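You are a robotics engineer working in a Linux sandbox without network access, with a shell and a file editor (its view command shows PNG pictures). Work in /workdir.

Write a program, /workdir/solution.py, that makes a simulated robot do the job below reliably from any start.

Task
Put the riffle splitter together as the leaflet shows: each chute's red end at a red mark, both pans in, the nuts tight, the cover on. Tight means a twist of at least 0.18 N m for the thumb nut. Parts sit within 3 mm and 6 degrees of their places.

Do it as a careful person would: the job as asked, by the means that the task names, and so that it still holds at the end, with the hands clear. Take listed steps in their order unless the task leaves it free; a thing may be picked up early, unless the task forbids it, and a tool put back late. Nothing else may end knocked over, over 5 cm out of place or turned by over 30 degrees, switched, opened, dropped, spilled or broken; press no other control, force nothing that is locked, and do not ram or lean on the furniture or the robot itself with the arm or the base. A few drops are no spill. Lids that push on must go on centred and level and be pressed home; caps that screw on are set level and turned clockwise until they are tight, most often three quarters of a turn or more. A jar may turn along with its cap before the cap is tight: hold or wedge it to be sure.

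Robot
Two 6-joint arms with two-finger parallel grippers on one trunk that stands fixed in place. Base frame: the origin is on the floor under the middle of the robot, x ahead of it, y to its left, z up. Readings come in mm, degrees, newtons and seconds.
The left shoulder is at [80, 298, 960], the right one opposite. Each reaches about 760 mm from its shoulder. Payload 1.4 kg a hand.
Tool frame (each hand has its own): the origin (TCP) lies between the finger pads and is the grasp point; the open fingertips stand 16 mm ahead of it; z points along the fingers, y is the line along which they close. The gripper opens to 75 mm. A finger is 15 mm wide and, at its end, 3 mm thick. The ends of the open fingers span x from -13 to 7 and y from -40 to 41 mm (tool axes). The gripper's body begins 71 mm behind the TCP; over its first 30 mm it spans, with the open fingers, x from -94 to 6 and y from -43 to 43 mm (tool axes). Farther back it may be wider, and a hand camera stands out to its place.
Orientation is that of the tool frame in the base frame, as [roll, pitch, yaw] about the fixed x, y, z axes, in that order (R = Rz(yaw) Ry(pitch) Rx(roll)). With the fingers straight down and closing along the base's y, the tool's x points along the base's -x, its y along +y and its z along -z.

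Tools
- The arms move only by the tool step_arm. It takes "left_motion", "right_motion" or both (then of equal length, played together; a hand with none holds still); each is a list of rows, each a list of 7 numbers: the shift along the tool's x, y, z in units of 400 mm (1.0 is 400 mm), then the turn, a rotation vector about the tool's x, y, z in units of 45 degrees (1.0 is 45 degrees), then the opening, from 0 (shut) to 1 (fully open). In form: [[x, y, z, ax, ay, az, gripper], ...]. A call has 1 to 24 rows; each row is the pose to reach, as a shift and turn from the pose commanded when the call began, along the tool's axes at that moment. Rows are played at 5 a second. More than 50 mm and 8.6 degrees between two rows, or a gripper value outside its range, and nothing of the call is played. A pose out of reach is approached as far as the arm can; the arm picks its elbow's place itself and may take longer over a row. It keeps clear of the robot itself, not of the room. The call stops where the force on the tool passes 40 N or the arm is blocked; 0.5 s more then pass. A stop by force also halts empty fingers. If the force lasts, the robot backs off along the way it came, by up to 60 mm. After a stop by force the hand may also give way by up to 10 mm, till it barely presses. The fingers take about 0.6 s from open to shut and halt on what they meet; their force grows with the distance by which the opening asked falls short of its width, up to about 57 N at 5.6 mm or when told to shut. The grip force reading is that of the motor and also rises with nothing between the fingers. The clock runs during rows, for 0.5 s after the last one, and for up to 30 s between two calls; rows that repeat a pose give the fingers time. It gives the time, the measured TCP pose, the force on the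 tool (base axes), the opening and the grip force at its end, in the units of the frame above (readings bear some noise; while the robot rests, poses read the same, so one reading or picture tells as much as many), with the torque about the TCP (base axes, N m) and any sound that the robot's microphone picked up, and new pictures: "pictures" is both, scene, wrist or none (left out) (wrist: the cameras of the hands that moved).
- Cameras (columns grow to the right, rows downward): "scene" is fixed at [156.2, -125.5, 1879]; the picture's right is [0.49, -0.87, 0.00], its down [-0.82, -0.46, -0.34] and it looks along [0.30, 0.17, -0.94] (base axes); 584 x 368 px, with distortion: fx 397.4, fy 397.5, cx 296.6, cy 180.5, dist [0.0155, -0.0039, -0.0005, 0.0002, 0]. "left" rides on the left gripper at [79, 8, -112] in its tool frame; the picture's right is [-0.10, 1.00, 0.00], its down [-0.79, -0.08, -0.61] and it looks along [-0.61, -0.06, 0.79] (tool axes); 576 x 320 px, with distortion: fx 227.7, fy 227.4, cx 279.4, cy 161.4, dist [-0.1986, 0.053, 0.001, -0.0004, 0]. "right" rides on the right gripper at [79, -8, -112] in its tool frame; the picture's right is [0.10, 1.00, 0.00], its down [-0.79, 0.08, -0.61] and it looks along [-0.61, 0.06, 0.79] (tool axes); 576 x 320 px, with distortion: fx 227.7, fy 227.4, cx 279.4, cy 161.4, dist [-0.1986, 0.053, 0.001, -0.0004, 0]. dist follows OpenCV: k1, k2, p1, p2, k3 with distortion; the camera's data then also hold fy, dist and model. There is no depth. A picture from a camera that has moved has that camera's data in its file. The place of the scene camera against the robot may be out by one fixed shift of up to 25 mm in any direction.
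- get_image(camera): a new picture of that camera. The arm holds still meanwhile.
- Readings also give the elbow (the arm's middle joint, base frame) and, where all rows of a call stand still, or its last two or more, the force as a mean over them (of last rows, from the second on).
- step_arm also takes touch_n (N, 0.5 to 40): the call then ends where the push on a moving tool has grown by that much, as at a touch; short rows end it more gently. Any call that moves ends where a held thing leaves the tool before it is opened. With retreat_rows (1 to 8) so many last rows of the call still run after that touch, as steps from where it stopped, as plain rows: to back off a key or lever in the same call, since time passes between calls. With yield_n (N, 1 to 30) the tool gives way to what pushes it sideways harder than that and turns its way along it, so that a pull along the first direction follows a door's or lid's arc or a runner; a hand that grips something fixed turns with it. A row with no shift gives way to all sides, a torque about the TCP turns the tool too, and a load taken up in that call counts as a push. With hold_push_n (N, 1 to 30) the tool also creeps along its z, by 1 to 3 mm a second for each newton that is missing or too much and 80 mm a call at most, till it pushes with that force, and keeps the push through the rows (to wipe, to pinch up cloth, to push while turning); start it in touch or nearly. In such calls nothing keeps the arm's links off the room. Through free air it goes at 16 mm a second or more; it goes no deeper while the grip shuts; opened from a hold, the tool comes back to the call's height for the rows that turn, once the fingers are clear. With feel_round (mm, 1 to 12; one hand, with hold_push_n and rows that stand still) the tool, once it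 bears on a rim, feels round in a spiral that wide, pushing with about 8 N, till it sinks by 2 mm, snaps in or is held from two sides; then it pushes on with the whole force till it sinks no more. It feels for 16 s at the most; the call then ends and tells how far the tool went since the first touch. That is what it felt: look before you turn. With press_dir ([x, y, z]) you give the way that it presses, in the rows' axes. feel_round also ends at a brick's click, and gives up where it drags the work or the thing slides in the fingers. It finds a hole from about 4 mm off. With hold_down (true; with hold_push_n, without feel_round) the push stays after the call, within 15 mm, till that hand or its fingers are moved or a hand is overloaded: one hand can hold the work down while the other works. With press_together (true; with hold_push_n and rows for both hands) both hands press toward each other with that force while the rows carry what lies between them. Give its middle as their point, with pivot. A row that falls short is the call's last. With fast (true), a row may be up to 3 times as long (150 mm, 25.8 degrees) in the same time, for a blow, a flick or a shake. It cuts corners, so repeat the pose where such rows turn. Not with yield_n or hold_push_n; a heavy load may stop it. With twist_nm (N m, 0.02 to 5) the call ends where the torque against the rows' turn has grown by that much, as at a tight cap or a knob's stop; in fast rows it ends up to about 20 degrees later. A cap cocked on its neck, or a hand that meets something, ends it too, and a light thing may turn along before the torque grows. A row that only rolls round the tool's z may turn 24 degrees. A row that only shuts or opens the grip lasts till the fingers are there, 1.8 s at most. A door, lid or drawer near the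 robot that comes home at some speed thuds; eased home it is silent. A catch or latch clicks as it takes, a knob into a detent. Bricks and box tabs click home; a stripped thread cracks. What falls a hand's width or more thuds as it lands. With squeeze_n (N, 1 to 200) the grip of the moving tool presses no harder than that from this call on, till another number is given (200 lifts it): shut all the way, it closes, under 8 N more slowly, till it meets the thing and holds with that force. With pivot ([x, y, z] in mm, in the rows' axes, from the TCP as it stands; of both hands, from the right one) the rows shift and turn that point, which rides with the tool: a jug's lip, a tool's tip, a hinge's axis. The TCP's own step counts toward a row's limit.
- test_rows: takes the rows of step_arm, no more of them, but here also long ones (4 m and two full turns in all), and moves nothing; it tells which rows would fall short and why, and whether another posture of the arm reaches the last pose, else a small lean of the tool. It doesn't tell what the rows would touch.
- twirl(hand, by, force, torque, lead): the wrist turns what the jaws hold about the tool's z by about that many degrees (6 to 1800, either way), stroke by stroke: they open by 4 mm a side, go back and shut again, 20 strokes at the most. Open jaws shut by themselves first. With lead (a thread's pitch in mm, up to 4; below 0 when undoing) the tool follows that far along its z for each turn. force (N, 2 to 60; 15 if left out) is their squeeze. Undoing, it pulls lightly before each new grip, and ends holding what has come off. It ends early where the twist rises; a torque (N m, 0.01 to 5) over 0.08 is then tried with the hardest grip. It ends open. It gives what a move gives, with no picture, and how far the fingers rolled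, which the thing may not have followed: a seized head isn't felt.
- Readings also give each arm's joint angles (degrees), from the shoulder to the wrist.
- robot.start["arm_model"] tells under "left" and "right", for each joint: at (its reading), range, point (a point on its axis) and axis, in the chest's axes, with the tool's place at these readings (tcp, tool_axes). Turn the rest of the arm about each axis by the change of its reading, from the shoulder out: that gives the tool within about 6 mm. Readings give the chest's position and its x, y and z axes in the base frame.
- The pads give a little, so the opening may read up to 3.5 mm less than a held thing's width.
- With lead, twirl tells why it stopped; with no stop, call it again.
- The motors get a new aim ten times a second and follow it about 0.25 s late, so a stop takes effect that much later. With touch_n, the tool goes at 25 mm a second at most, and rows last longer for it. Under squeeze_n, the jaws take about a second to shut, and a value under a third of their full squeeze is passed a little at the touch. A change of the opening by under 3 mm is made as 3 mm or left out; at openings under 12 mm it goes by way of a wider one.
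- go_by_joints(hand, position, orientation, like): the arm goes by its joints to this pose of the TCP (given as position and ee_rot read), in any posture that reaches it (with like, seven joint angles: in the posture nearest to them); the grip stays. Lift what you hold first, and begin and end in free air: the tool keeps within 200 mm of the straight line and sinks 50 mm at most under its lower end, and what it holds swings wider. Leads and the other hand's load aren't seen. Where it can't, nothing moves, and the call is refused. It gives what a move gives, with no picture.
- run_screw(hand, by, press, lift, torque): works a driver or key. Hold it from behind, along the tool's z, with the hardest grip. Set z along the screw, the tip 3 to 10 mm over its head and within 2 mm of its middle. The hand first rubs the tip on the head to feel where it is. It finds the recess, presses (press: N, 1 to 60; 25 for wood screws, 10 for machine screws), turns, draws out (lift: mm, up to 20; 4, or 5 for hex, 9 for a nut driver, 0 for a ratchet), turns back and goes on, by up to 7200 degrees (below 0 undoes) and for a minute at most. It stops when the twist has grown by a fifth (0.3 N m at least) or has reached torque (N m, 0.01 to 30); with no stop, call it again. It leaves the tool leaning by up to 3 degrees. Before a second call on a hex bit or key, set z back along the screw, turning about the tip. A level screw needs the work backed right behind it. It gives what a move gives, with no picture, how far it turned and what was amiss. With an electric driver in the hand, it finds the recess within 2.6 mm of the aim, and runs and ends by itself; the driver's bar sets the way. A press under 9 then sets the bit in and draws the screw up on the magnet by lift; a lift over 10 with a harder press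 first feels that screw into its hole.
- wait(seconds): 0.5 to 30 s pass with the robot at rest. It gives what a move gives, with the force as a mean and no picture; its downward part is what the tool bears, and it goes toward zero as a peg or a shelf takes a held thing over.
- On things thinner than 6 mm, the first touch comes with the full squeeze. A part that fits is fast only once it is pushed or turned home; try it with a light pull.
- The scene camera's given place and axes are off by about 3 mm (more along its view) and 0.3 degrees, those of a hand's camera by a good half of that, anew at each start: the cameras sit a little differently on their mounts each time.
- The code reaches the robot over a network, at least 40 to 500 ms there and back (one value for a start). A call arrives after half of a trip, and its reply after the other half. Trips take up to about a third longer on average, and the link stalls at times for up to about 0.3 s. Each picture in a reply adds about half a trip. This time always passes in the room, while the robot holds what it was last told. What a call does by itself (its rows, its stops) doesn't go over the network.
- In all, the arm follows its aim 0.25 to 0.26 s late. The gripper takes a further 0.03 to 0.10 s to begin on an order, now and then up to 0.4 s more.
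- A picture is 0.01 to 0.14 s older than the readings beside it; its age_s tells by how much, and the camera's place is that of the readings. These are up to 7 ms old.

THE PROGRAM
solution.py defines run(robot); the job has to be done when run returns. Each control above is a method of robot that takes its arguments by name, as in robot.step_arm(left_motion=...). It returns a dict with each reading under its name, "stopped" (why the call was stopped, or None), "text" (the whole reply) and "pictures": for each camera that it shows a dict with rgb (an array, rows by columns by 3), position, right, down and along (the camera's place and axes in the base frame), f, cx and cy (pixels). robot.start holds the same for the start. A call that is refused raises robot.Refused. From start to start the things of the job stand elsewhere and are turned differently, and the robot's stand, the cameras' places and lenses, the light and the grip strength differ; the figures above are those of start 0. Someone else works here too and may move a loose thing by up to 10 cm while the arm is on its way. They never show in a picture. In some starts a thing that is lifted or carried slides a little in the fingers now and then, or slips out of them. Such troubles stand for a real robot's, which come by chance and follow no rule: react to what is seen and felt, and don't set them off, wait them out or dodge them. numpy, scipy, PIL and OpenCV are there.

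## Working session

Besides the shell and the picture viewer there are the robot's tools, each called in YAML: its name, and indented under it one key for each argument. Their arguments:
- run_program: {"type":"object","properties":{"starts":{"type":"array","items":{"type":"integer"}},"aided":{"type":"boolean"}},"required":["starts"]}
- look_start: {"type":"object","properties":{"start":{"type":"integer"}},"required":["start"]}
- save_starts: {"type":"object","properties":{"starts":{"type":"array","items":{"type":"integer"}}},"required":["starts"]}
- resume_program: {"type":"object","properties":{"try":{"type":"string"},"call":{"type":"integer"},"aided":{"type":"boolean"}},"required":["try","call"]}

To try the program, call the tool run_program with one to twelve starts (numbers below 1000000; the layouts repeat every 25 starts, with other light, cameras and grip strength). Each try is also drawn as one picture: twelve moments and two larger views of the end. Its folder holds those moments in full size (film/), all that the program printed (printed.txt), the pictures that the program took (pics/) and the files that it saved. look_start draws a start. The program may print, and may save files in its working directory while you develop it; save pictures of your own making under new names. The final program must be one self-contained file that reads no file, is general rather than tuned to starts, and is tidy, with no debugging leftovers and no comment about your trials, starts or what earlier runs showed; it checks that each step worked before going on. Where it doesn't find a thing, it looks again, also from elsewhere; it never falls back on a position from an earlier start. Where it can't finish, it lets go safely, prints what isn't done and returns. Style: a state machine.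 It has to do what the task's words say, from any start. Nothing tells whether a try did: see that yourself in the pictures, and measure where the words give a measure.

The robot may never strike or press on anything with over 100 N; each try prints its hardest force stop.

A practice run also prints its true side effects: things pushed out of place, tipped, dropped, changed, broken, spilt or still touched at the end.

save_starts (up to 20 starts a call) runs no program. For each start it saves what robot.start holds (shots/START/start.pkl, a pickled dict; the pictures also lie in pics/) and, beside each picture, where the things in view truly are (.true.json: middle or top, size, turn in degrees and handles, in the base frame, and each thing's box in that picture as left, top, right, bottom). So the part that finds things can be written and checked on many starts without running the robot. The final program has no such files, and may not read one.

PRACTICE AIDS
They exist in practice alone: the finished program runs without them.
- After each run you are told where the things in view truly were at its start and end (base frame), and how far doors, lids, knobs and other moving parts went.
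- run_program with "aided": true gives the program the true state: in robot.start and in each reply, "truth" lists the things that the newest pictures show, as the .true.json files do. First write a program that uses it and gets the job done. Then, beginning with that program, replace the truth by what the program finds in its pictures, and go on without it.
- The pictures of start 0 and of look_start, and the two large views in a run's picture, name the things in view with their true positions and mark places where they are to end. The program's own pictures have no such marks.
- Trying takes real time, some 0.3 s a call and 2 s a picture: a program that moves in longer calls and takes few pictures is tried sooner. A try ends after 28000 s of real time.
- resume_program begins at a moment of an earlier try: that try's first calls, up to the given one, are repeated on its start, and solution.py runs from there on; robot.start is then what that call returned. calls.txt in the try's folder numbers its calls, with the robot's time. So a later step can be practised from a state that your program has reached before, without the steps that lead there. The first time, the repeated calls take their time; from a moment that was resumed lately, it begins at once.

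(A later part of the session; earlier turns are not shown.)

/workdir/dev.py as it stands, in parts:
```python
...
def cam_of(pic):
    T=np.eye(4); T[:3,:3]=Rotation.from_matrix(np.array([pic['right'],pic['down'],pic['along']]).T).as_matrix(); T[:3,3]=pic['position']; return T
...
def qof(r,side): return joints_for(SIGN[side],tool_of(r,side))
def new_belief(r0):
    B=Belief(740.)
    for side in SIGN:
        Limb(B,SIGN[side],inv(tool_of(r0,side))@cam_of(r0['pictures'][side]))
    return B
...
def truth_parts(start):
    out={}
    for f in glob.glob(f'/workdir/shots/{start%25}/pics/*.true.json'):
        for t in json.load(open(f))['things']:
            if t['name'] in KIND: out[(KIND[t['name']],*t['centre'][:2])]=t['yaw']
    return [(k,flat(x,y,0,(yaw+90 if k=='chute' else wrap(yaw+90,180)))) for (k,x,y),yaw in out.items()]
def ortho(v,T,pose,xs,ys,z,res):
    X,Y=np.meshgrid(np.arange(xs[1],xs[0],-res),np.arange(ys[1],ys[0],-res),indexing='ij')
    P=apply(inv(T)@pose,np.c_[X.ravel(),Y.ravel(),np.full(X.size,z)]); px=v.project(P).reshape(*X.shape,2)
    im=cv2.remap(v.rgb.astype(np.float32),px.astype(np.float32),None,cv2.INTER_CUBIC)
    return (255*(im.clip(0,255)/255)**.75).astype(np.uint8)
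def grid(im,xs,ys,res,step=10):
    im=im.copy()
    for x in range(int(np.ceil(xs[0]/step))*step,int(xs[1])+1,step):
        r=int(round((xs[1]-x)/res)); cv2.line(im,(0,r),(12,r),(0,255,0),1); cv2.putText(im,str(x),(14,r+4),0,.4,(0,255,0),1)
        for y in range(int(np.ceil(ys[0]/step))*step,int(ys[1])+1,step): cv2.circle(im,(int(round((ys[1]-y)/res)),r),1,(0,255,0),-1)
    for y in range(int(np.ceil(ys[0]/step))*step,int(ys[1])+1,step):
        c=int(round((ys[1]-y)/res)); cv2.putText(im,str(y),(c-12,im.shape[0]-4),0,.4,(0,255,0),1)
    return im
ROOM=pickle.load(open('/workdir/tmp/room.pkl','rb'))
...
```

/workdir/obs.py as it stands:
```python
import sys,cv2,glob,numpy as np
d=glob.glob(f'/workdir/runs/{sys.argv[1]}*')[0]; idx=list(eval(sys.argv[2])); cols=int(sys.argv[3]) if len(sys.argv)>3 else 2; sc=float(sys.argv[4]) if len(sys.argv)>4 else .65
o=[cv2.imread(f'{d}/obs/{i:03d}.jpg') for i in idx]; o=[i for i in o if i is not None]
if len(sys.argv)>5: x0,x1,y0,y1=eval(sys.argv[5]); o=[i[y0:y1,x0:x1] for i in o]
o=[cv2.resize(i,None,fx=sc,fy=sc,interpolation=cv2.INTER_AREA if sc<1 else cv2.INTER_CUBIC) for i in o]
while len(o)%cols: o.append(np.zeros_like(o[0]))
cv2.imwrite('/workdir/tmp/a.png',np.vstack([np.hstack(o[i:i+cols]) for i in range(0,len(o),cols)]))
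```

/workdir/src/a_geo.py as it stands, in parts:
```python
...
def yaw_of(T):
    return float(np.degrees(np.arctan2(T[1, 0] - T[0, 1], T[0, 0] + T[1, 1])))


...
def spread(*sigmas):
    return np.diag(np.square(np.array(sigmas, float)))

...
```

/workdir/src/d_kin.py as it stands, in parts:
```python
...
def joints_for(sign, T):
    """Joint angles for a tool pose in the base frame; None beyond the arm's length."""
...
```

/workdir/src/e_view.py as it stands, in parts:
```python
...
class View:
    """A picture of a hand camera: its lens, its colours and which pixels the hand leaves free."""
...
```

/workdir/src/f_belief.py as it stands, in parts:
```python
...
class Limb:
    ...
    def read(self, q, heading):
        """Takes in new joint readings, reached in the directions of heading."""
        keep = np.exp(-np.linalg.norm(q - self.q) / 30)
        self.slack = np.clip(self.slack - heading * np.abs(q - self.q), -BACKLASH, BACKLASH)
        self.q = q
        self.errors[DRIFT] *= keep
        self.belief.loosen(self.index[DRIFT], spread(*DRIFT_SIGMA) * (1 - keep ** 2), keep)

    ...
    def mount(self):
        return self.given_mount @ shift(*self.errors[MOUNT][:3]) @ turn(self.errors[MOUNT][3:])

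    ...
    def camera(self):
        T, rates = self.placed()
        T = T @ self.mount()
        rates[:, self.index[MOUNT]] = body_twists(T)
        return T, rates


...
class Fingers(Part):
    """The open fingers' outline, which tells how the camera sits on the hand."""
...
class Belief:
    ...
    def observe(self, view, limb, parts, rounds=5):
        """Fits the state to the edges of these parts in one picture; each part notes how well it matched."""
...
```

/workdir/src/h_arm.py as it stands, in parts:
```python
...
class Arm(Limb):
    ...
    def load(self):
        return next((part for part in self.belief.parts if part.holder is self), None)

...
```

```bash
cd /workdir; cat > lg.sh <<'E'
#!/bin/bash
# lg.sh RUN START [grep pattern] [width]
echo "## $2"; grep -v " pic " /workdir/runs/$1_start$2/log.txt | grep -E "${3:-.}" | sed -E 's/^\[([0-9]+) [0-9]+s [0-9]+r\]/\1/; s/ +/ /g; s/\[ /[/g; s/ \]/]/g' | cut -c1-${4:-150}
E
./lg.sh 013 0 " s |strokes|KEY|STOP|=== nut" 170; ./lg.sh 013 3 " s |strokes|KEY|STOP" 120 | awk 'NR%2==0'
```

```text
## 0
71 === nut [670.84 -216.61] lean 46.0 tip [-6.91 0. 20.86]
85 strokes (110, 25) (10, 25)
92 s 0 z 123.8 [0.6 -0.3 3.6 -0.1 0. -0.6] M [0.04, 0.11, 0.1] [-5.9, -4.5, -3.8] 24.6 24.3 57.8 lag [0.4 0.4 -0.6 1.4 0.9 0.5]
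98 s 1 z 123.62 [0.4 0.1 -0.7 -0. 0.3 -1.1] M [-0.16, 0.1, 0.09] [-7.6, -4.3, 0.1] 24.4 24.4 57.3 lag [0.1 1.7 -0.7 0.6 0.7 1.1]
103 s 2 z 123.39 [-0.6 0.8 0.2 -0.1 0.4 -1.] M [-0.07, -0.21, 0.06] [-9.0, -4.5, -1.3] 24.7 24.7 56.9 lag [0.2 1. -0.6 0.7 0.7 1.1]
110 s 3 z 123.02 [-0.1 0.3 1.6 -0.3 0.1 -1.1] M [-0.08, 0.13, 0.1] [-7.0, -3.9, 0.5] 24.4 24.3 56.5 lag [0.3 1.1 -0.7 1.1 1.5 1.1]
114 s 4 z 122.79 [-2.1 0.1 -1.8 -0.1 0.8 -0.9] M [0.04, -0.33, 0.14] [-9.3, -5.0, 0.2] 24.3 24.2 57.4 lag [0.1 1.6 -0.9 1.3 0.6 1.1]
118 s 5 z 122.6 [-2.7 0.5 -1.9 0.2 0.9 -1.2] M [-0.28, 0.06, 0.08] [-6.8, -2.6, 0.1] 24.7 24.7 56.8 lag [0.1 1.6 -1. 1.5 0.5 1.4]
122 s 6 z 122.25 [-1.7 0.2 -1.8 0.2 0.4 -1.] M [-0.03, -0.09, 0.06] [-7.6, -4.6, 0.1] 24.6 24.6 57.2 lag [0.1 1.3 -0.4 0.7 0.6 1.]
126 s 7 z 121.91 [-1.5 0.3 -1.9 -0.1 0.6 -0.9] M [-0.06, -0.07, 0.13] [-7.6, -4.2, 0.0] 24.1 24.1 57.3 lag [0.1 1.3 -0.4 0.8 0.7 1.1]
132 s 8 z 121.68 [-0.7 0.4 -2.5 -0.1 0.5 -1.] M [-0.18, 0.17, 0.08] [-6.6, -3.7, 0.1] 24.6 24.6 56.7 lag [0.1 1.7 -0.5 0.5 0.8 1.1]
136 s 9 z 121.44 [-1.9 0.1 0. -0.2 0.8 -0.9] M [-0.23, 0.23, 0.06] [-6.1, -3.0, -0.1] 24.7 24.6 57.0 lag [0.1 1.4 -1. 1.4 0.7 1.]
140 s 10 z 121.1 [-1.1 0.3 -1.2 -0.1 0.7 -1.2] M [-0.18, 0.18, 0.1] [-7.4, -4.1, 0.3] 24.1 24.1 57.6 lag [0.1 1.6 -1.1 1.2 0.9 1.2]
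144 s 11 z 120.84 [-2.1 0.5 -2. -0.1 0.6 -1.1] M [-0.12, 0.14, 0.08] [-7.0, -5.1, 0.1] 24.4 24.4 56.6 lag [0.2 1.7 -1.2 1.2 0.9 1.4]
148 s 12 z 120.46 [-2.8 0.1 -2.1 0.2 0.7 -0.4] M [-0.09, -0.06, 0.09] [-6.2, -3.3, -0.4] 24.7 24.7 56.9 lag [0. 1.3 -0.5 0.8 0.3 0.6]
152 s 13 z 120.19 [-1.7 0.3 -2. 0.1 0.1 -1.] M [-0.18, 0.22, 0.08] [-7.3, -4.2, 0.3] 24.3 24.2 57.1 lag [0.2 1.4 -0.5 0.5 0.9 1.2]
156 s 14 z 119.93 [-2.4 0.4 -1.5 -0.1 0.5 -1.] M [-0.1, -0.03, 0.12] [-6.9, -3.7, -0.1] 24.4 24.3 57.2 lag [0.2 1.3 -0.8 1.1 0.9 1.2]
160 s 15 z 119.57 [-2.4 0.6 -2.1 0. 0.8 -1.1] M [-0.23, 0.18, 0.1] [-6.4, -2.7, 1.0] 24.7 24.7 57.2 lag [0.1 1.6 -1.1 1.4 0.6 1.2]
164 s 16 z 119.29 [-2.3 0.1 -2.5 -0.2 0.3 -0.8] M [-0.07, -0.04, 0.08] [-7.2, -4.5, 1.1] 24.4 24.4 57.0 lag [0.2 1.2 -0.1 0.3 1. 0.9]
168 s 17 z 119.0 [-2.3 -0.1 -1.7 -0.3 0.6 -0.8] M [-0.13, 0.18, 0.09] [-6.2, -3.8, -0.3] 24.3 24.2 57.3 lag [0.1 1.4 -0.9 1.1 0.9 0.9]
172 s 18 z 118.72 [-2.1 0.4 -2.2 0. 0.9 -0.9] M [-0.22, 0.17, 0.08] [-6.4, -3.8, 0.1] 24.7 24.7 57.0 lag [0. 1.6 -1. 1.1 0.5 1.1]
176 s 19 z 118.43 [-2.8 0.1 -2.6 0. 0.7 -1.1] M [-0.18, 0.2, 0.07] [-7.3, -4.3, -0.6] 24.4 24.4 56.9 lag [0.1 1.4 -0.5 0.7 0.7 1.3]
180 s 20 z 118.15 [-1.6 -0.1 -1. -0.3 0.5 -0.7] M [0.15, -0.26, 0.08] [-9.4, -5.0, 0.3] 24.2 24.1 57.0 lag [0.1 1.3 -0.8 1. 0.9 0.9]
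184 s 21 z 117.87 [-2.2 0.4 -2. 0.1 0.2 -2.6] M [-0.01, 0.07, 0.4] [-6.9, -4.8, -0.5] 24.7 24.7 56.9 lag [0.3 1.3 -0.6 0.7 1.5 2.7]
188 STOPPED stopped in row 21 (right hand): the held thing left the tool; the commanded pose is now the measured one
188 s 22 z 117.61 [-17.9 -6.3 -10.2 -1.6 3.7 -6.7] M [-0.06, 0.04, -0.08] [1.7, -0.8, 0.1] 24.7 0.0 43.6 lag [0. 0. 0. 0. 0. 0.]
193 s 23 z 117.58 [-7.9 -2.1 -1.9 -1.1 2.5 -3.6] M [0.02, 0.04, 0.79] [-4.8, -5.0, -2.1] 24.7 24.3 56.7 lag [0.4 1.3 -1.2 3.2 2.1 5.7]
198 STOPPED stopped in row 22 (right hand): the held thing left the tool; the commanded pose is now the measured one
198 s 24 z 117.64 [-18.6 -5.3 -9.4 -2.4 3.8 -0.8] M [-0.04, 0.04, -0.08] [0.0, 0.7, -0.1] 24.4 0.0 40.4 lag [0. 0. 0. 0. 0. 0.]
203 STOPPED stopped in row 22 (right hand): the held thing left the tool; the commanded pose is now the measured one
203 s 25 z 117.57 [-18.5 -5. -8.9 -2.4 3.9 0.4] M [-0.04, 0.08, -0.06] [0.0, 0.3, -0.1] 24.4 0.0 44.4 lag [0. 0. 0. 0. 0. 0.]
208 s 26 z 117.55 [-6.6 -1.4 -2. -0.5 1.7 -4.4] M [0.15, 0.1, 0.84] [-6.0, -5.4, -0.7] 24.3 24.2 57.0 lag [0.4 1.4 -1.2 2.5 2.5 5.6]
213 s 27 z 117.63 [-2.5 -0.1 -1.1 0.1 0.9 -4.3] M [0.17, 0.08, 0.89] [-7.2, -6.3, 0.1] 24.3 24.4 56.9 lag [0.2 1.1 -0.6 1.1 2. 5.5]
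87 strokes (110, 32) (10, 32)
100 s 1 z 123.06 [-0.8 0.1 -1.1 0. 0.5 -0.7] M [-0.09, -0.07, 0.14] [-4.9, -1.4, 0.4] 25.1 25.1 15.3 lag [0.2 1. -1.3 1.
111 s 3 z 122.57 [-1.4 -0.1 1.4 0.2 0.2 -0.5] M [-0.1, 0.0, 0.12] [-3.2, -1.8, 0.3] 24.6 24.6 15.2 lag [0. 0.3 -0.6 1.1 
123 s 5 z 122.06 [-0.7 0. -1.3 -0.1 0.4 -0.4] M [-0.06, -0.07, 0.12] [-3.4, -1.0, 0.6] 25.1 25.1 15.8 lag [0.1 1. -1. 1.
132 s 7 z 121.56 [-1.8 -0.1 0. 0.1 0.4 -0.7] M [-0.05, -0.09, 0.13] [-3.6, -0.7, 0.4] 25.1 24.8 14.9 lag [0.2 0.8 -0.7 1
140 s 9 z 121.07 [-1.8 0.1 -0.3 0.1 0.7 -0.7] M [-0.16, -0.02, 0.11] [-5.5, -1.6, -0.3] 24.8 24.6 15.2 lag [0.2 1.1 -1.2
148 s 11 z 120.54 [-0.9 -0.2 -0.5 0.3 0.4 -0.4] M [-0.03, -0.06, 0.1] [-5.5, -2.8, -0.5] 25.2 25.2 14.8 lag [0.1 1.1 -1.
156 s 13 z 119.91 [-2.3 -0.1 -0.2 0.1 0.3 -0.2] M [-0.06, -0.07, 0.07] [-6.2, -2.7, -0.7] 24.8 24.6 16.7 lag [0.2 0.9 -1
164 s 15 z 119.37 [-0.5 0. 0.2 0.5 0.2 -0.8] M [-0.03, -0.03, 0.1] [-6.5, -2.7, -0.4] 24.9 24.9 15.8 lag [0.1 1. -0.9 1.
172 s 17 z 118.85 [-1.9 -0.1 0.1 0.1 0.7 -0.6] M [-0.07, -0.02, 0.14] [-5.4, -2.8, -0.4] 25.1 25.1 15.8 lag [0.1 1. -1.2
180 s 19 z 118.26 [-0.8 0.2 -1. 0.4 0.5 -0.7] M [-0.05, -0.05, 0.15] [-6.8, -1.5, -0.4] 24.6 24.6 15.3 lag [0.1 1.2 -1. 
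188 s 21 z 117.68 [0. 0.4 0.2 0.1 0.1 -0.8] M [0.09, -0.08, 0.11] [-6.4, -2.2, 0.2] 25.1 24.8 14.4 lag [0.3 0.9 -0.8 0.8
196 s 23 z 117.42 [0.2 0.5 -0.4 0.5 -0.1 -1.3] M [0.03, -0.04, 0.24] [-6.6, -2.9, 0.2] 24.9 25.2 17.2 lag [0.2 1.1 -0.8 
204 s 25 z 117.35 [0.9 0.7 0.1 0.5 -0.2 -1.5] M [0.04, -0.07, 0.24] [-6.2, -1.5, -0.6] 24.8 25.1 17.9 lag [0.2 1.1 -0.9 
212 s 27 z 117.38 [1.2 0.7 0.4 0.3 -0.1 -1.4] M [-0.01, -0.07, 0.28] [-5.3, -2.0, -0.4] 24.6 25.1 17.9 lag [0.2 1. -1. 0
```

```bash
cd /workdir; ./lg.sh 013 12 " s 2|strokes|KEY|STOP" 130; ./lg.sh 013 1 . 90 | tail -32 | awk 'NR%2==0 || NR>26'; for s in 0 3 12; do ./lg.sh 013 $s "P2|Q2|Q3|PLACED" 70 | tr '\n' ';'; echo; done
```

```text
## 12
86 strokes (100, 25) (10, 25)
102 s 2 z 122.22 [-2.1 0.2 -2.6 0.2 0.7 -0.9] M [-0.27, 0.04, 0.12] [7.8, 2.4, -0.4] 24.4 24.4 26.3 lag [0.2 -1.3 0.8 -0.2 0.6 1.4
184 STOPPED stopped in row 19 (right hand): the held thing left the tool; the commanded pose is now the measured one
184 s 20 z 117.64 [-20.9 -4.5 -9.2 -1.2 4.9 -3.1] M [-0.04, 0.05, 0.02] [-0.4, 0.2, 0.4] 25.0 0.0 44.5 lag [0. 0. 0. 0. 0. 0.]
188 STOPPED stopped in row 19 (right hand): the held thing left the tool; the commanded pose is now the measured one
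188 s 21 z 117.65 [-20.8 -4.6 -9.1 -1.3 4.5 -2.] M [0.0, -0.02, -0.06] [0.2, -0.2, 0.3] 24.7 0.0 20.9 lag [0. 0. 0. 0. 0. 0.]
192 STOPPED stopped in row 19 (right hand): the held thing left the tool; the commanded pose is now the measured one
192 s 22 z 117.74 [-20.7 -3.7 -9.4 -1.2 4.6 -3.6] M [0.01, 0.0, -0.02] [-0.9, 0.2, -1.0] 24.8 0.0 27.4 lag [0. 0. 0. 0. 0. 0.]
196 STOPPED stopped in row 20 (right hand): the held thing left the tool; the commanded pose is now the measured one
196 s 23 z 117.74 [-20.8 -2.3 -9.4 -1.1 4.7 -0.6] M [0.02, -0.02, 0.01] [-0.2, 0.4, 0.3] 24.8 0.3 0.1 lag [0. 0. 0. 0. 0. 0.]
200 s 24 z 117.68 [-3.5 0.4 -2.4 0.1 1.1 -2.] M [0.06, 0.23, 0.4] [7.4, -0.4, 1.0] 24.4 24.4 29.0 lag [0.2 -1.3 0.9 -0.2 1.2 2.5]
204 STOPPED stopped in row 19 (right hand): the held thing left the tool; the commanded pose is now the measured one
204 s 25 z 117.64 [-20.3 -5. -10.3 -1.2 4.9 -5.8] M [-0.03, -0.04, 0.01] [-1.0, -0.8, 0.2] 24.4 0.0 44.4 lag [0. 0. 0. 0. 0. 0.]
208 s 26 z 117.59 [-6.7 0.1 -3.4 -0.2 1.5 -1.3] M [-0.01, 0.09, 0.23] [9.2, 1.6, 1.2] 24.4 24.6 29.4 lag [0.4 -1.3 0.9 0.2 1.1 1.8
213 STOPPED stopped in row 19 (right hand): the held thing left the tool; the commanded pose is now the measured one
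213 s 27 z 117.61 [-20.2 -4.3 -10.8 -1. 4.6 -5.8] M [0.03, -0.03, -0.04] [0.0, -0.1, -0.3] 24.6 0.0 40.7 lag [0. 0. 0. 0. 0. 0.]
16 held [-0.67 -0.2 -1.88 -0.32 0.24 0.04] 0.71
19 P2 [-2.23 -1.39 -9.61 -0.14 -1.5 0.27]
26 P2 [0.69 0.93 -2.63 0.43 -3.52 0.11]
30 Q2 [-2.21 -0.31 -9.74 -1.37 -3.29 0.58]
34 Q1 [1.78 -1.17 0.78 0.63 -3.65 -0.24] held [-0.77 -0.22 -1.9 -0.36 0.27 0.02]
38 Q1 [1.65 -1.11 0.48 0.59 -3.59 -0.24] held [-0.79 -0.23 -1.89 -0.39 0.27 0.02]
43 Q1 [2.67 -2.52 0.96 0.81 -3.75 -0.24] held [-0.81 -0.23 -1.88 -0.4 0.26 0.02]
47 Q1 [2.71 -3.08 0.27 0.32 -4.11 -0.3] held [-0.83 -0.23 -1.87 -0.42 0.25 0.01]
52 Q2 [-2.64 -3.31 -10.89 -1.39 -3.96 0.53]
56 Q2 [1.47 -4.71 -11.87 -1.96 -4.32 -0.51]
60 Q1 [2.74 -6.18 -1.41 0.1 -4.7 -0.28] held [-0.89 -0.24 -1.87 -0.46 0.25 0.01]
64 Q1 [2.82 -6.6 -1.71 0.08 -4.7 -0.35] held [-0.9 -0.25 -1.87 -0.48 0.25 0.]
69 Q1 [0.25 -6.87 -2.9 -0.31 -4.89 -0.56] held [-0.91 -0.25 -1.88 -0.49 0.25 0.]
71 Q2 [-0.26 -5.83 -11.94 -1.88 -4.61 -0.02]
72 Q3 [-1.99 -4.07 -11.29 -2.01 -0.4 0.54]
74 PLACED [0.65 -0.84 3.05 2.33 3.42 -0.37] 0.49
75 PLACED [0.47 -0.87 3.25 2.33 3.39 -0.39] 0.43
75 TROUBLE out of the left arm's reach
75 robot real 215.21
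## 0;21 P2 [1.63 -0.52 -9.61 1.05 -2.3 -0.37];28 P2 [0.21 1.3 2.68 0.44 -3.69 -0.07];34 Q2 [-1.57 1.81 -10.64 -1. -1.58 0.27];38 Q2 [-2.45 -0.33 -9.72 -1.49 -1.95 0.5];49 Q2 [-1.53 -0.43 -9.23 -1.87 -2.65 0.34];55 Q2 [0.05 1.04 -10.79 -0.89 -1.88 0.05];66 Q2 [2.71 -0.23 -2.16 -0.33 -2.67 -0.55];67 Q3 [1.35 0.3 -2.08 -0.2 -0.8 -0.22];69 PLACED [0.51 0.21 0.65 -0.13 -0.05 0.07] 0.85;70 PLACED [0.69 0.55 0.1 -0.15 -0.15 0.04] 0.38;83 P2 [-1.42 0.42 -3.67 0.17 -0.19 2.21];85 PLACED [0.14 -0.12 0.82 -0.08 0.43 -0.] 0.81;
## 3;23 P2 [-0.46 0.41 -3.37 -0.1 -1.25 0.03];27 Q2 [-2.11 0.89 -10.73 -1.67 0.67 0.37];38 Q2 [-1.41 0.69 -10.65 -1.56 0.82 0.21];48 Q2 [-3.18 0.98 -9.54 -1.85 0.62 0.55];54 Q2 [-2.01 -0.13 -9.59 -2.17 0.55 0.4];65 Q2 [-1.75 0.54 -9.89 -1.78 1.21 0.23];71 Q2 [1.03 -0.29 -7.39 -1.29 1.82 -0.23];72 Q3 [0.71 -0.34 -0.07 -0.19 0.87 -0.04];74 PLACED [0.31 -0.69 0.37 0.05 0.28 -0.2] 0.72;75 PLACED [0.42 -0.55 0.03 0.16 0.22 -0.19] 0.39;85 P2 [0.19 -1.08 -4.09 -1.6 0.26 -0.99];87 PLACED [0.1 -0.07 0.32 -0.12 0.37 -0.] 0.87;
## 12;23 P2 [0.02 0.18 0.44 0.76 -3.6 -0.54];31 Q2 [-2.33 -0.12 -11.05 -0.99 -2.55 0.43];37 Q2 [-1.94 -0.32 -10.99 -1.29 -2.76 0.32];45 Q2 [-1.92 -1.26 -11.03 -1.51 -2.9 0.34];49 Q2 [-0.58 -1.94 -11.27 -1.94 -3.04 -0.01];60 Q2 [-2.29 -2.36 -10.73 -1.52 -2.99 0.41];68 Q2 [-0.39 -3.28 -11.51 -1.77 -3.27 0.03];69 Q3 [-1.53 -2.43 -12.32 -1.56 -0.44 0.22];71 PLACED [1.18 -0.37 1.29 1.36 3.35 -0.56] 0.49;72 PLACED [1.21 -0.29 1.16 1.31 3.26 -0.59] 0.25;84 P2 [-0.53 -0.04 -3.29 0.58 -1.04 -1.31];86 PLACED [0.11 -0.16 0.47 0.11 0.3 -0.] 0.83;
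```

```bash
cd /workdir; for s in 2 13 5 20; do ./lg.sh 013 $s "===|P1|P2|PLACED|push|STOP|TROU|KEY|width" 120; done
```

```text
## 2
5 === pan [559. 249.] lean 15.0 tip [-4.14 86.2 39.45]
10 width 2.7 50.9
18 P1 [-0.17 1.87 -3.09 -0.19 -2.57 0.06]
19 P2 [-1.72 3.03 -7.69 2.27 -1.17 -0.8]
20 KEY left hand out of reach, approached as far as the arm can row 1 (row 1: the arm can't take that pose from this pos
21 PLACED [-0.96 -1.49 -0.14 -0.11 -0.09 0.05] 0.2
21 push (12.0, 0, 0, -40)
28 pushed [65.06 111.85 51.89] [-2.13 25.13 4.73 3.22 -0.02 0.47] 0.13
29 pushed [58.96 78.11 59.97] [-1.69 -9.28 0.29 0.2 0.11 0.87] 0.26
30 pushed [59.05 76.52 61.04] [-1.24 -11.4 0.38 0.28 -0.05 0.3] 0.32
31 pushed [59.02 76.62 60.75] [-1.14 -10.72 0.22 0.16 0.01 0.3] 0.42
32 STOPPED stopped in row 6 (left hand): the held thing left the tool; the commanded pose is now the measured one
32 PLACED [-0.87 -10.8 0.32 0.17 0.02 0.2] 0.48
32 === pan [700.21 274.68] lean 38.0 tip [-9.85 86.2 36.61]
40 width 2.7 50.5
49 P1 [7.58 -6.5 2. -0.63 0.93 0.68]
50 P2 [8.55 -6.33 -8.42 -0.7 1.04 0.72]
51 STOPPED stopped in row 1 (left hand): the force on the tool passed its limit at 40 N (the readings are from after the
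52 PLACED [0.41 -2.71 2.01 0.2 3.16 0.5] 0.53
## 13
5 === pan [568. 290.] lean 22.0 tip [-5.99 86.2 38.83]
9 width 2.7 53.6
17 P1 [2.73 -0.53 1.45 -0.19 -4.52 0.5]
18 P2 [-6.88 2.55 -3.42 2.24 -2.5 -0.93]
20 PLACED [-0.09 0.64 -0.09 -0.47 0.04 -0.02] 0.34
20 push (np.float64(9.55843868873346), 0, 12, -50)
24 pushed [65.21 124.27 40.07] [0.12 38.64 4.77 3.09 -0.12 -0.05] 0.34
25 pushed [62.4 101.04 30.84] [0.12 14.47 4.54 3.08 -0.01 -0.07] 0.29
26 pushed [65.19 87.06 32.21] [0.21 -1.48 0.95 0.79 0.02 -0.11] 0.44
27 pushed [65.52 86.89 41.19] [0.42 -1.78 0.95 0.78 -0.09 -0.61] 0.39
28 PLACED [1.57 -1.28 1.2 0.78 -0.04 -0.87] 0.21
28 === pan [684.51 348.74] lean 30.0 tip [-8. -86.2 37.86]
34 width 2.7 54.1
40 P1 [-0.29 0.52 0.57 -0.02 -0.11 -0.06]
41 P2 [-0.08 -1.27 -1.55 -0.55 -0.86 -0.03]
43 PLACED [0.29 1.05 0.1 0.35 0.52 0.34] 0.81
## 5
5 === pan [584. 301.] lean 22.0 tip [-5.99 86.2 38.83]
9 width 2.4 56.9
15 P1 [-0.42 0.98 0.97 0.41 0.29 -0.16]
16 P2 [-2.09 0.23 -2.98 2.19 1.03 -0.11]
18 PLACED [-0.49 1.49 -0.07 -0.46 -0.06 -0.34] 0.3
18 push (np.float64(7.134761749761353), 0, 18, -40)
22 pushed [62.87 123.53 33.46] [1.93 39.46 4.76 2.58 0.25 -1.2] 0.31
23 pushed [63.72 101.16 32.46] [1.94 15.52 4.08 2.6 -0. -1.28] 0.31
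24 pushed [62.87 88.75 31.61] [1.91 1.03 0.28 0.2 -0.05 -1.59] 0.75
25 pushed [63.19 88.97 30.6] [2.11 1.09 0.4 0.29 -0.08 -2.15] 1.0
26 PLACED [2.9 0.88 0.78 0.56 0.03 -1.79] 0.37
26 === pan [672.8 346.79] lean 38.0 tip [-9.85 -86.2 36.61]
31 width 2.4 57.0
38 P1 [-0.85 -0.5 0.7 -0.05 0.86 -0.11]
39 P2 [-1.48 1.79 -9.49 0.14 1.17 0.21]
41 PLACED [3.31 -4.1 2.38 -1.26 0.96 1.93] 0.71
## 20
5 === pan [559. 227.] lean 15.0 tip [-4.14 86.2 39.45]
9 width 2.5 59.9
17 P1 [2.27 -0.73 1.94 0.03 -3.43 0.18]
18 P2 [-5.2 -3.13 -7.19 0.23 -0.64 -0.39]
20 PLACED [1.09 4.39 0.5 -0.87 0.1 -1.17] 0.31
20 push (np.float64(10.258595009521102), -10, 12, -40)
27 STOPPED stopped in row 16 (left hand): the held thing left the tool; the commanded pose is now the measured one
27 pushed [52.93 112.98 19.88] [1.12 26.68 4.72 3.14 0.03 -1.] 0.0
28 pushed [56.99 105.3 21.33] [0.44 18.38 4.5 3.03 0.02 -0.28] 0.0
29 pushed [58.51 106.22 21.5] [0.26 19.41 4.66 3.12 0.08 0.03] 0.06
30 pushed [59.05 107.33 22.05] [0.04 20.62 4.64 3.12 0.06 0.32] 0.03
31 PLACED [0.04 20.62 4.64 3.12 0.06 0.33] 0.0
31 === pan [682.6 254.7] lean 38.0 tip [-9.85 86.2 36.61]
32 TROUBLE the pan is not where it was
```

```bash
cd /workdir; grep " pic " runs/013_start5/log.txt | cut -d' ' -f4-6 | tr '\n' ';'; python3 obs.py 013_start5 "[9,10,11,13,15,16,21,22]" 2 .66
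```

```text
pic 1 fingers;pic 2 fingers;pic 3 cal;pic 4 cal;pic 5 cal;pic 6 pick;pic 7 lifted;pic 8 hover;pic 9 near;pic 10 placed;pic 11 before;pic 12 pushed;pic 13 pushed;pic 14 pushed;pic 15 pushed;pic 16 after;pic 17 pick;pic 18 lifted;pic 19 hover;pic 20 near;pic 21 placed;[ WARN:0@0.042] global loadsave.cpp:275 findDecoder imread_('/workdir/runs/013_start5/obs/022.jpg'): can't open/read file: check file path/integrity
```

View /workdir/tmp/a.png

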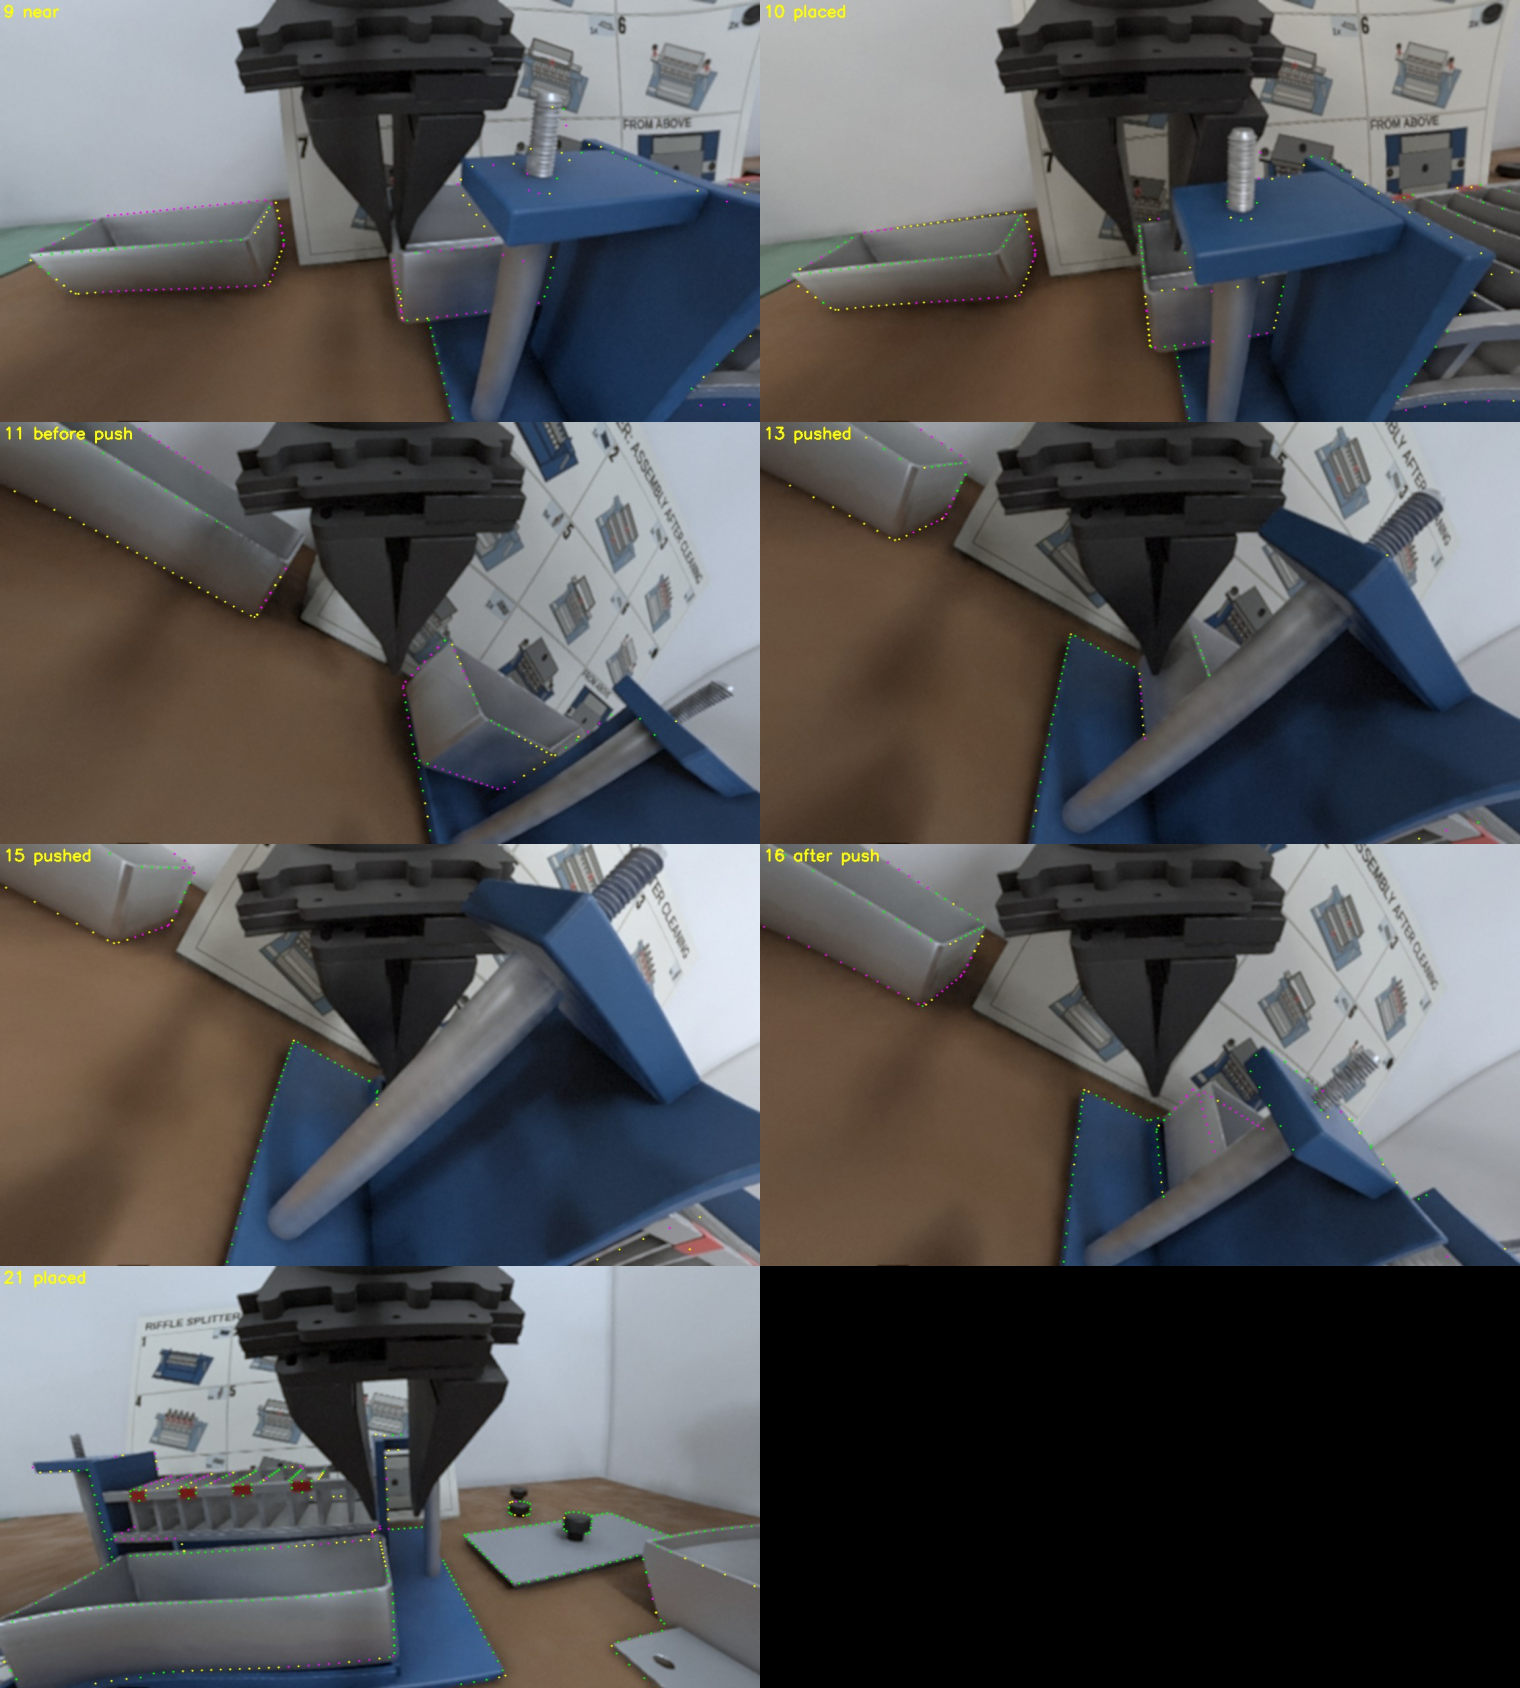

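```bash
cd /workdir; python3 - <<'E'
import cv2,numpy as np,glob
fs=[sorted(glob.glob(f'runs/{r}/pics/*left.png'))[i] for r,i in (('013_start5',3),('013_start5',2),('013_start13',3),('013_start13',2))]
print(fs)
o=[cv2.imread(f)[::-1,::-1] for f in fs]
o=[cv2.resize((255*(i/255.)**.6).astype(np.uint8)[110:320,120:480],None,fx=2.3,fy=2.3,interpolation=cv2.INTER_CUBIC) for i in o]
cv2.imwrite('tmp/a.png',np.vstack([np.hstack(o[:2]),np.hstack(o[2:])]))
E
```

```text
['runs/013_start5/pics/006_left.png', 'runs/013_start5/pics/005_left.png', 'runs/013_start13/pics/007_left.png', 'runs/013_start13/pics/005_left.png']
```

View /workdir/tmp/a.png

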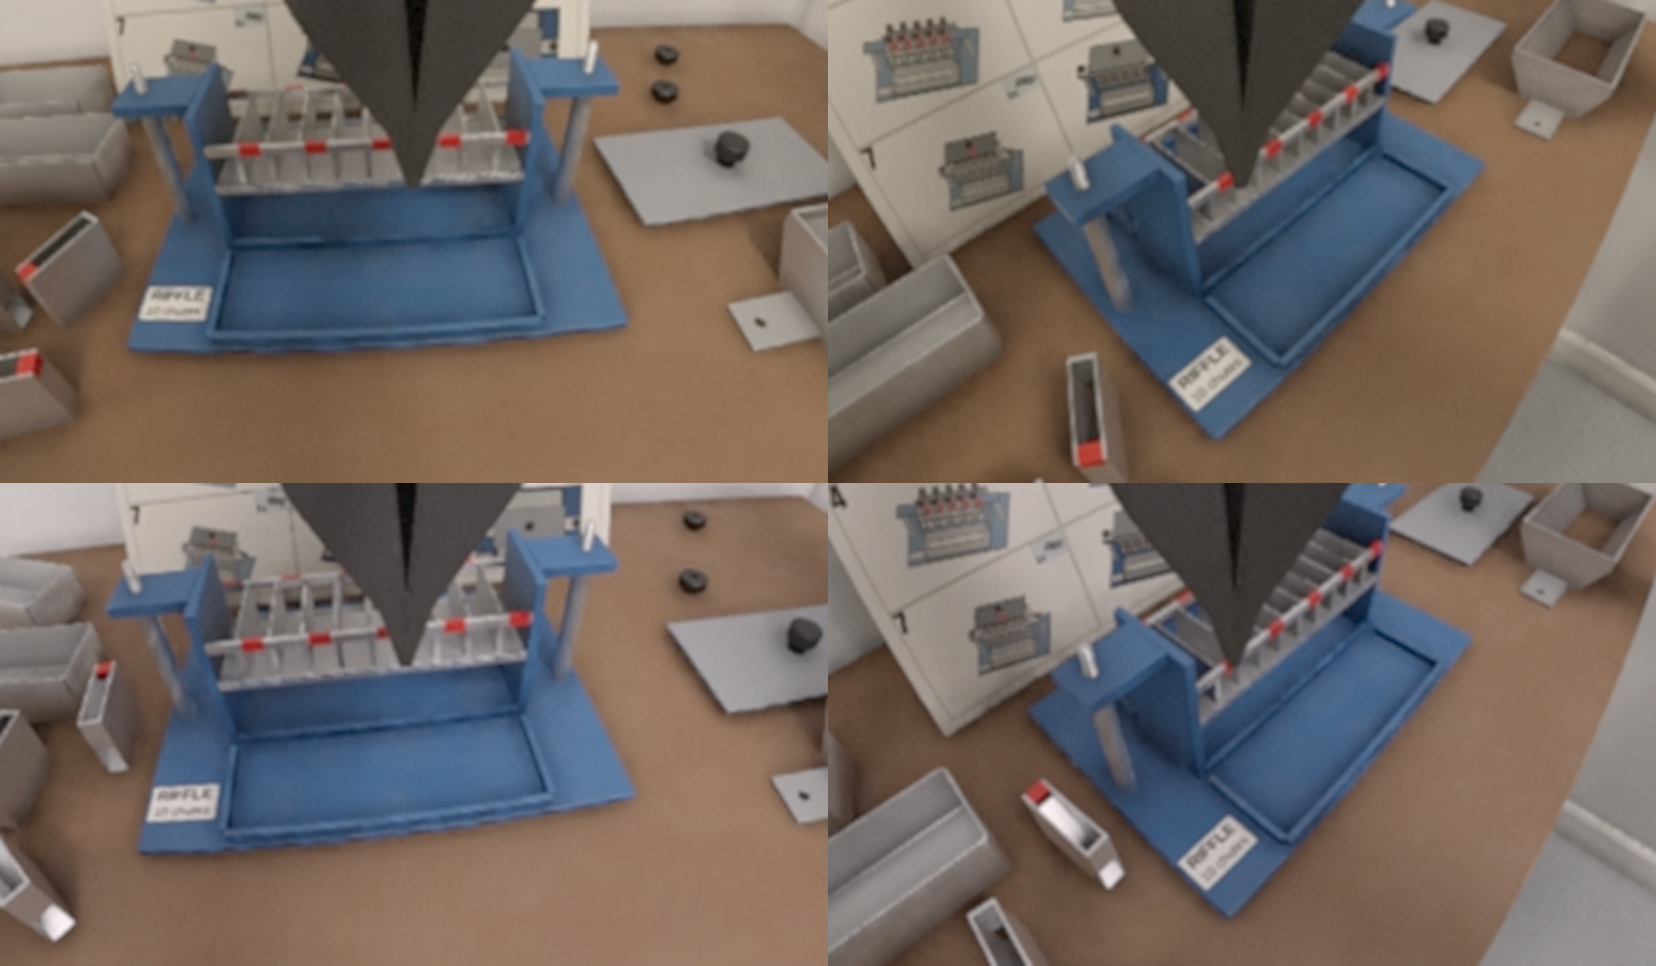

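```bash
cd /workdir; cat runs/013_start5/pics/005_left.json | head -c 700; ls runs/013_start5/pics | head -20 | tr '\n' ' '; cat >> dev.py <<'E'
def load_pic(f):
    from PIL import Image
    p=json.load(open(f[:-4]+'.json')); p['rgb']=np.array(Image.open(f).convert('RGB')); p.setdefault('f',p.get('fx')); return p
E
cat > t16.py <<'E'
exec(open('dev.py').read())
out=[]
for st in (5,13):
    r0=pickle.load(open(f'shots/{st}/start.pkl','rb')); B=new_belief(r0); L=B.limbs[0]
    L.read(qof(r0,'left'),np.zeros(6)); v=View(r0['pictures']['left'],L.mount(),75); B.observe(v,L,[Fingers(L,75)])
    F=B.add('frame',[T for k,T in truth_parts(st) if k=='frame'][0],spread(3,3,.05,.05,.05,1))
    for f in sorted(glob.glob(f'runs/013_start{st}/pics/*left.png'))[1:4]:
        p=load_pic(f); q=joints_for(1,cam_of(p)@inv(L.given_mount)); L.read(q,np.sign(q-L.q)); v=View(p,L.mount(),0); B.observe(v,L,[F],8); print(f,F.match)
        xs,ys=(-105,-20),(60,110)
        a=grid(ortho(v,L.camera()[0],F.pose,xs,ys,15.5,.2),xs,ys,.2); out.append(a)
cv2.imwrite('tmp/a.png',np.hstack(out)[...,::-1])
E
python3 t16.py
```

```text
{"position": [359.1, 214.5, 1028.4], "right": [0.7346, 0.6784, 0.0095], "down": [0.4329, -0.4795, 0.7633], "along": [0.5225, -0.5566, -0.6459], "f": 227.7, "cx": 279.4, "cy": 161.4, "fy": 227.4, "dist": [-0.1986, 0.053, 0.001, -0.0004, 0], "model": "radial", "age_s": 0.017}000_left.json 000_left.png 000_right.json 000_right.png 000_scene.json 000_scene.png 003_left.json 003_left.png 005_left.json 005_left.png 006_left.json 006_left.png 008_left.json 008_left.png 014_left.json 014_left.png 015_left.json 015_left.png 017_left.json 017_left.png runs/013_start5/pics/003_left.png 0.7318181818181818
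runs/013_start5/pics/005_left.png 0.7688172043010753
runs/013_start5/pics/006_left.png 0.7417840375586855
runs/013_start13/pics/004_left.png 0.7932692307692307
runs/013_start13/pics/005_left.png 0.7979274611398963
runs/013_start13/pics/007_left.png 0.7511111111111111
```

View /workdir/tmp/a.png

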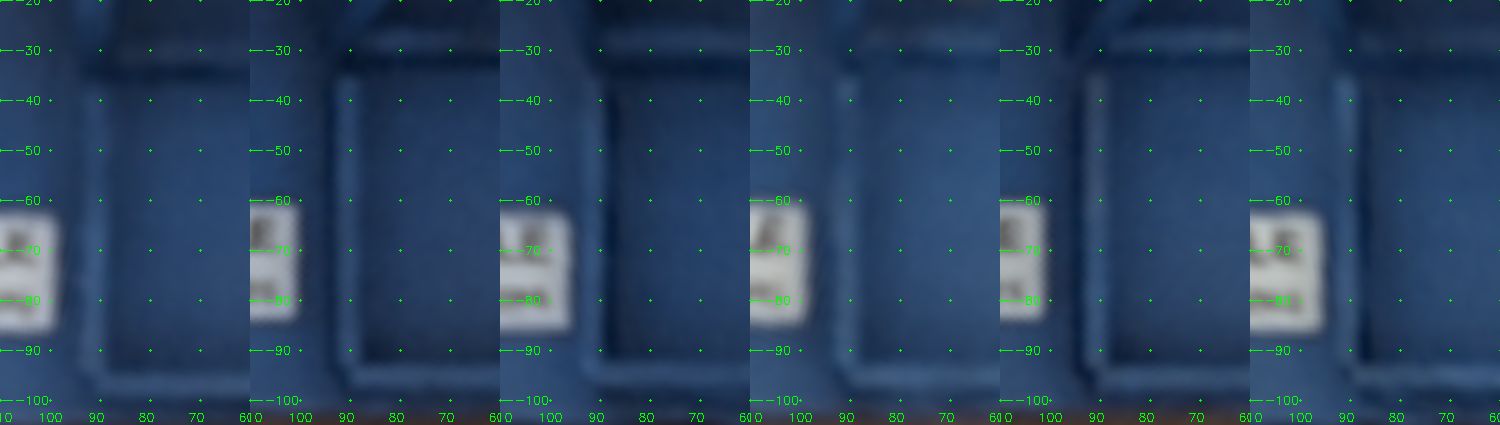

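```bash
cd /workdir; cat > t17.py <<'E'
exec(open('dev.py').read())
for st in range(25):
    P=truth_parts(st); F=[T for k,T in P if k=='frame'][0]
    print(st,'F',F[:2,3].round(),round(yaw_of(F)),'nuts',[(*T[:2,3].round().astype(int).tolist(),int(np.hypot(T[0,3]-60,T[1,3]+300))) for k,T in P if k=='nut'],'pan',max(int(np.hypot(T[0,3]-60,T[1,3]-300)) for k,T in P if k=='pan'),'back',int(ROOM[st]['back']),'right',int(ROOM[st]['right']))
t=json.load(open(glob.glob('shots/0/pics/*scene.true.json')[0]))['things']; print({x['name']:x.get('size') for x in t})
E
python3 t17.py
```

```text
0 F [513.  34.] -2 nuts [(672, -215, 617)] pan 642 back 794 right -532
1 F [500. -49.] 12 nuts [(573, -268, 513)] pan 629 back 798 right -640
2 F [494. -76.] 9 nuts [(657, -338, 598)] pan 641 back 790 right -628
3 F [503. -72.] -7 nuts [(624, -267, 564)] pan 636 back 790 right -626
4 F [561. -16.] -2 nuts [(673, -209, 619)] pan 672 back 824 right -566
5 F [524.  16.] -1 nuts [(641, -255, 582)] pan 610 back 804 right -524
6 F [502. -76.] 2 nuts [(682, -316, 622)] pan 633 back 802 right -638
7 F [504. -85.] 1 nuts [(692, -324, 632)] pan 637 back 786 right -634
8 F [508. -20.] 0 nuts [(595, -200, 544)] pan 602 back 804 right -558
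9 F [ 498. -104.] 8 nuts [(675, -355, 617)] pan 633 back 796 right -614
10 F [489. -77.] 5 nuts [(724, -325, 664)] pan 656 back 796 right -632
11 F [499. -72.] 9 nuts [(676, -335, 616)] pan 615 back 806 right -632
12 F [499. -46.] 9 nuts [(554, -235, 498)] pan 656 back 786 right -632
13 F [533.  -6.] 1 nuts [(623, -295, 563)] pan 628 back 808 right -578
14 F [505.  12.] -4 nuts [(707, -237, 650)] pan 623 back 780 right -530
15 F [484. -81.] 4 nuts [(651, -322, 591)] pan 603 back 792 right -618
16 F [517.  39.] -3 nuts [(655, -285, 595)] pan 643 back 778 right -516
17 F [488. -43.] -6 nuts [(701, -323, 641)] pan 624 back 796 right -624
18 F [477. -39.] 0 nuts [(639, -273, 579)] pan 588 back 748 right -582
19 F [478.  26.] 1 nuts [(689, -222, 633)] pan 654 back 804 right -526
20 F [485. -56.] 0 nuts [(683, -328, 623)] pan 623 back 772 right -580
21 F [527.  38.] 5 nuts [(674, -282, 614)] pan 588 back 804 right -518
22 F [526.  27.] 2 nuts [(749, -234, 692)] pan 653 back 786 right -534
23 F [505. -81.] 5 nuts [(666, -375, 610)] pan 640 back 772 right -610
24 F [532. -14.] -11 nuts [(703, -368, 646)] pan 680 back 840 right -566
{'splitter frame': [284.0, 200.0, 131.0], 'chute': [14.0, 52.0, 50.0], 'catch pan': [174.0, 60.0, 42.0], 'hopper': [284.0, 92.0, 46.0], 'dust cover': [190.0, 94.0, 33.0], 'thumb nut': [26.0, 26.0, 16.0]}
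```

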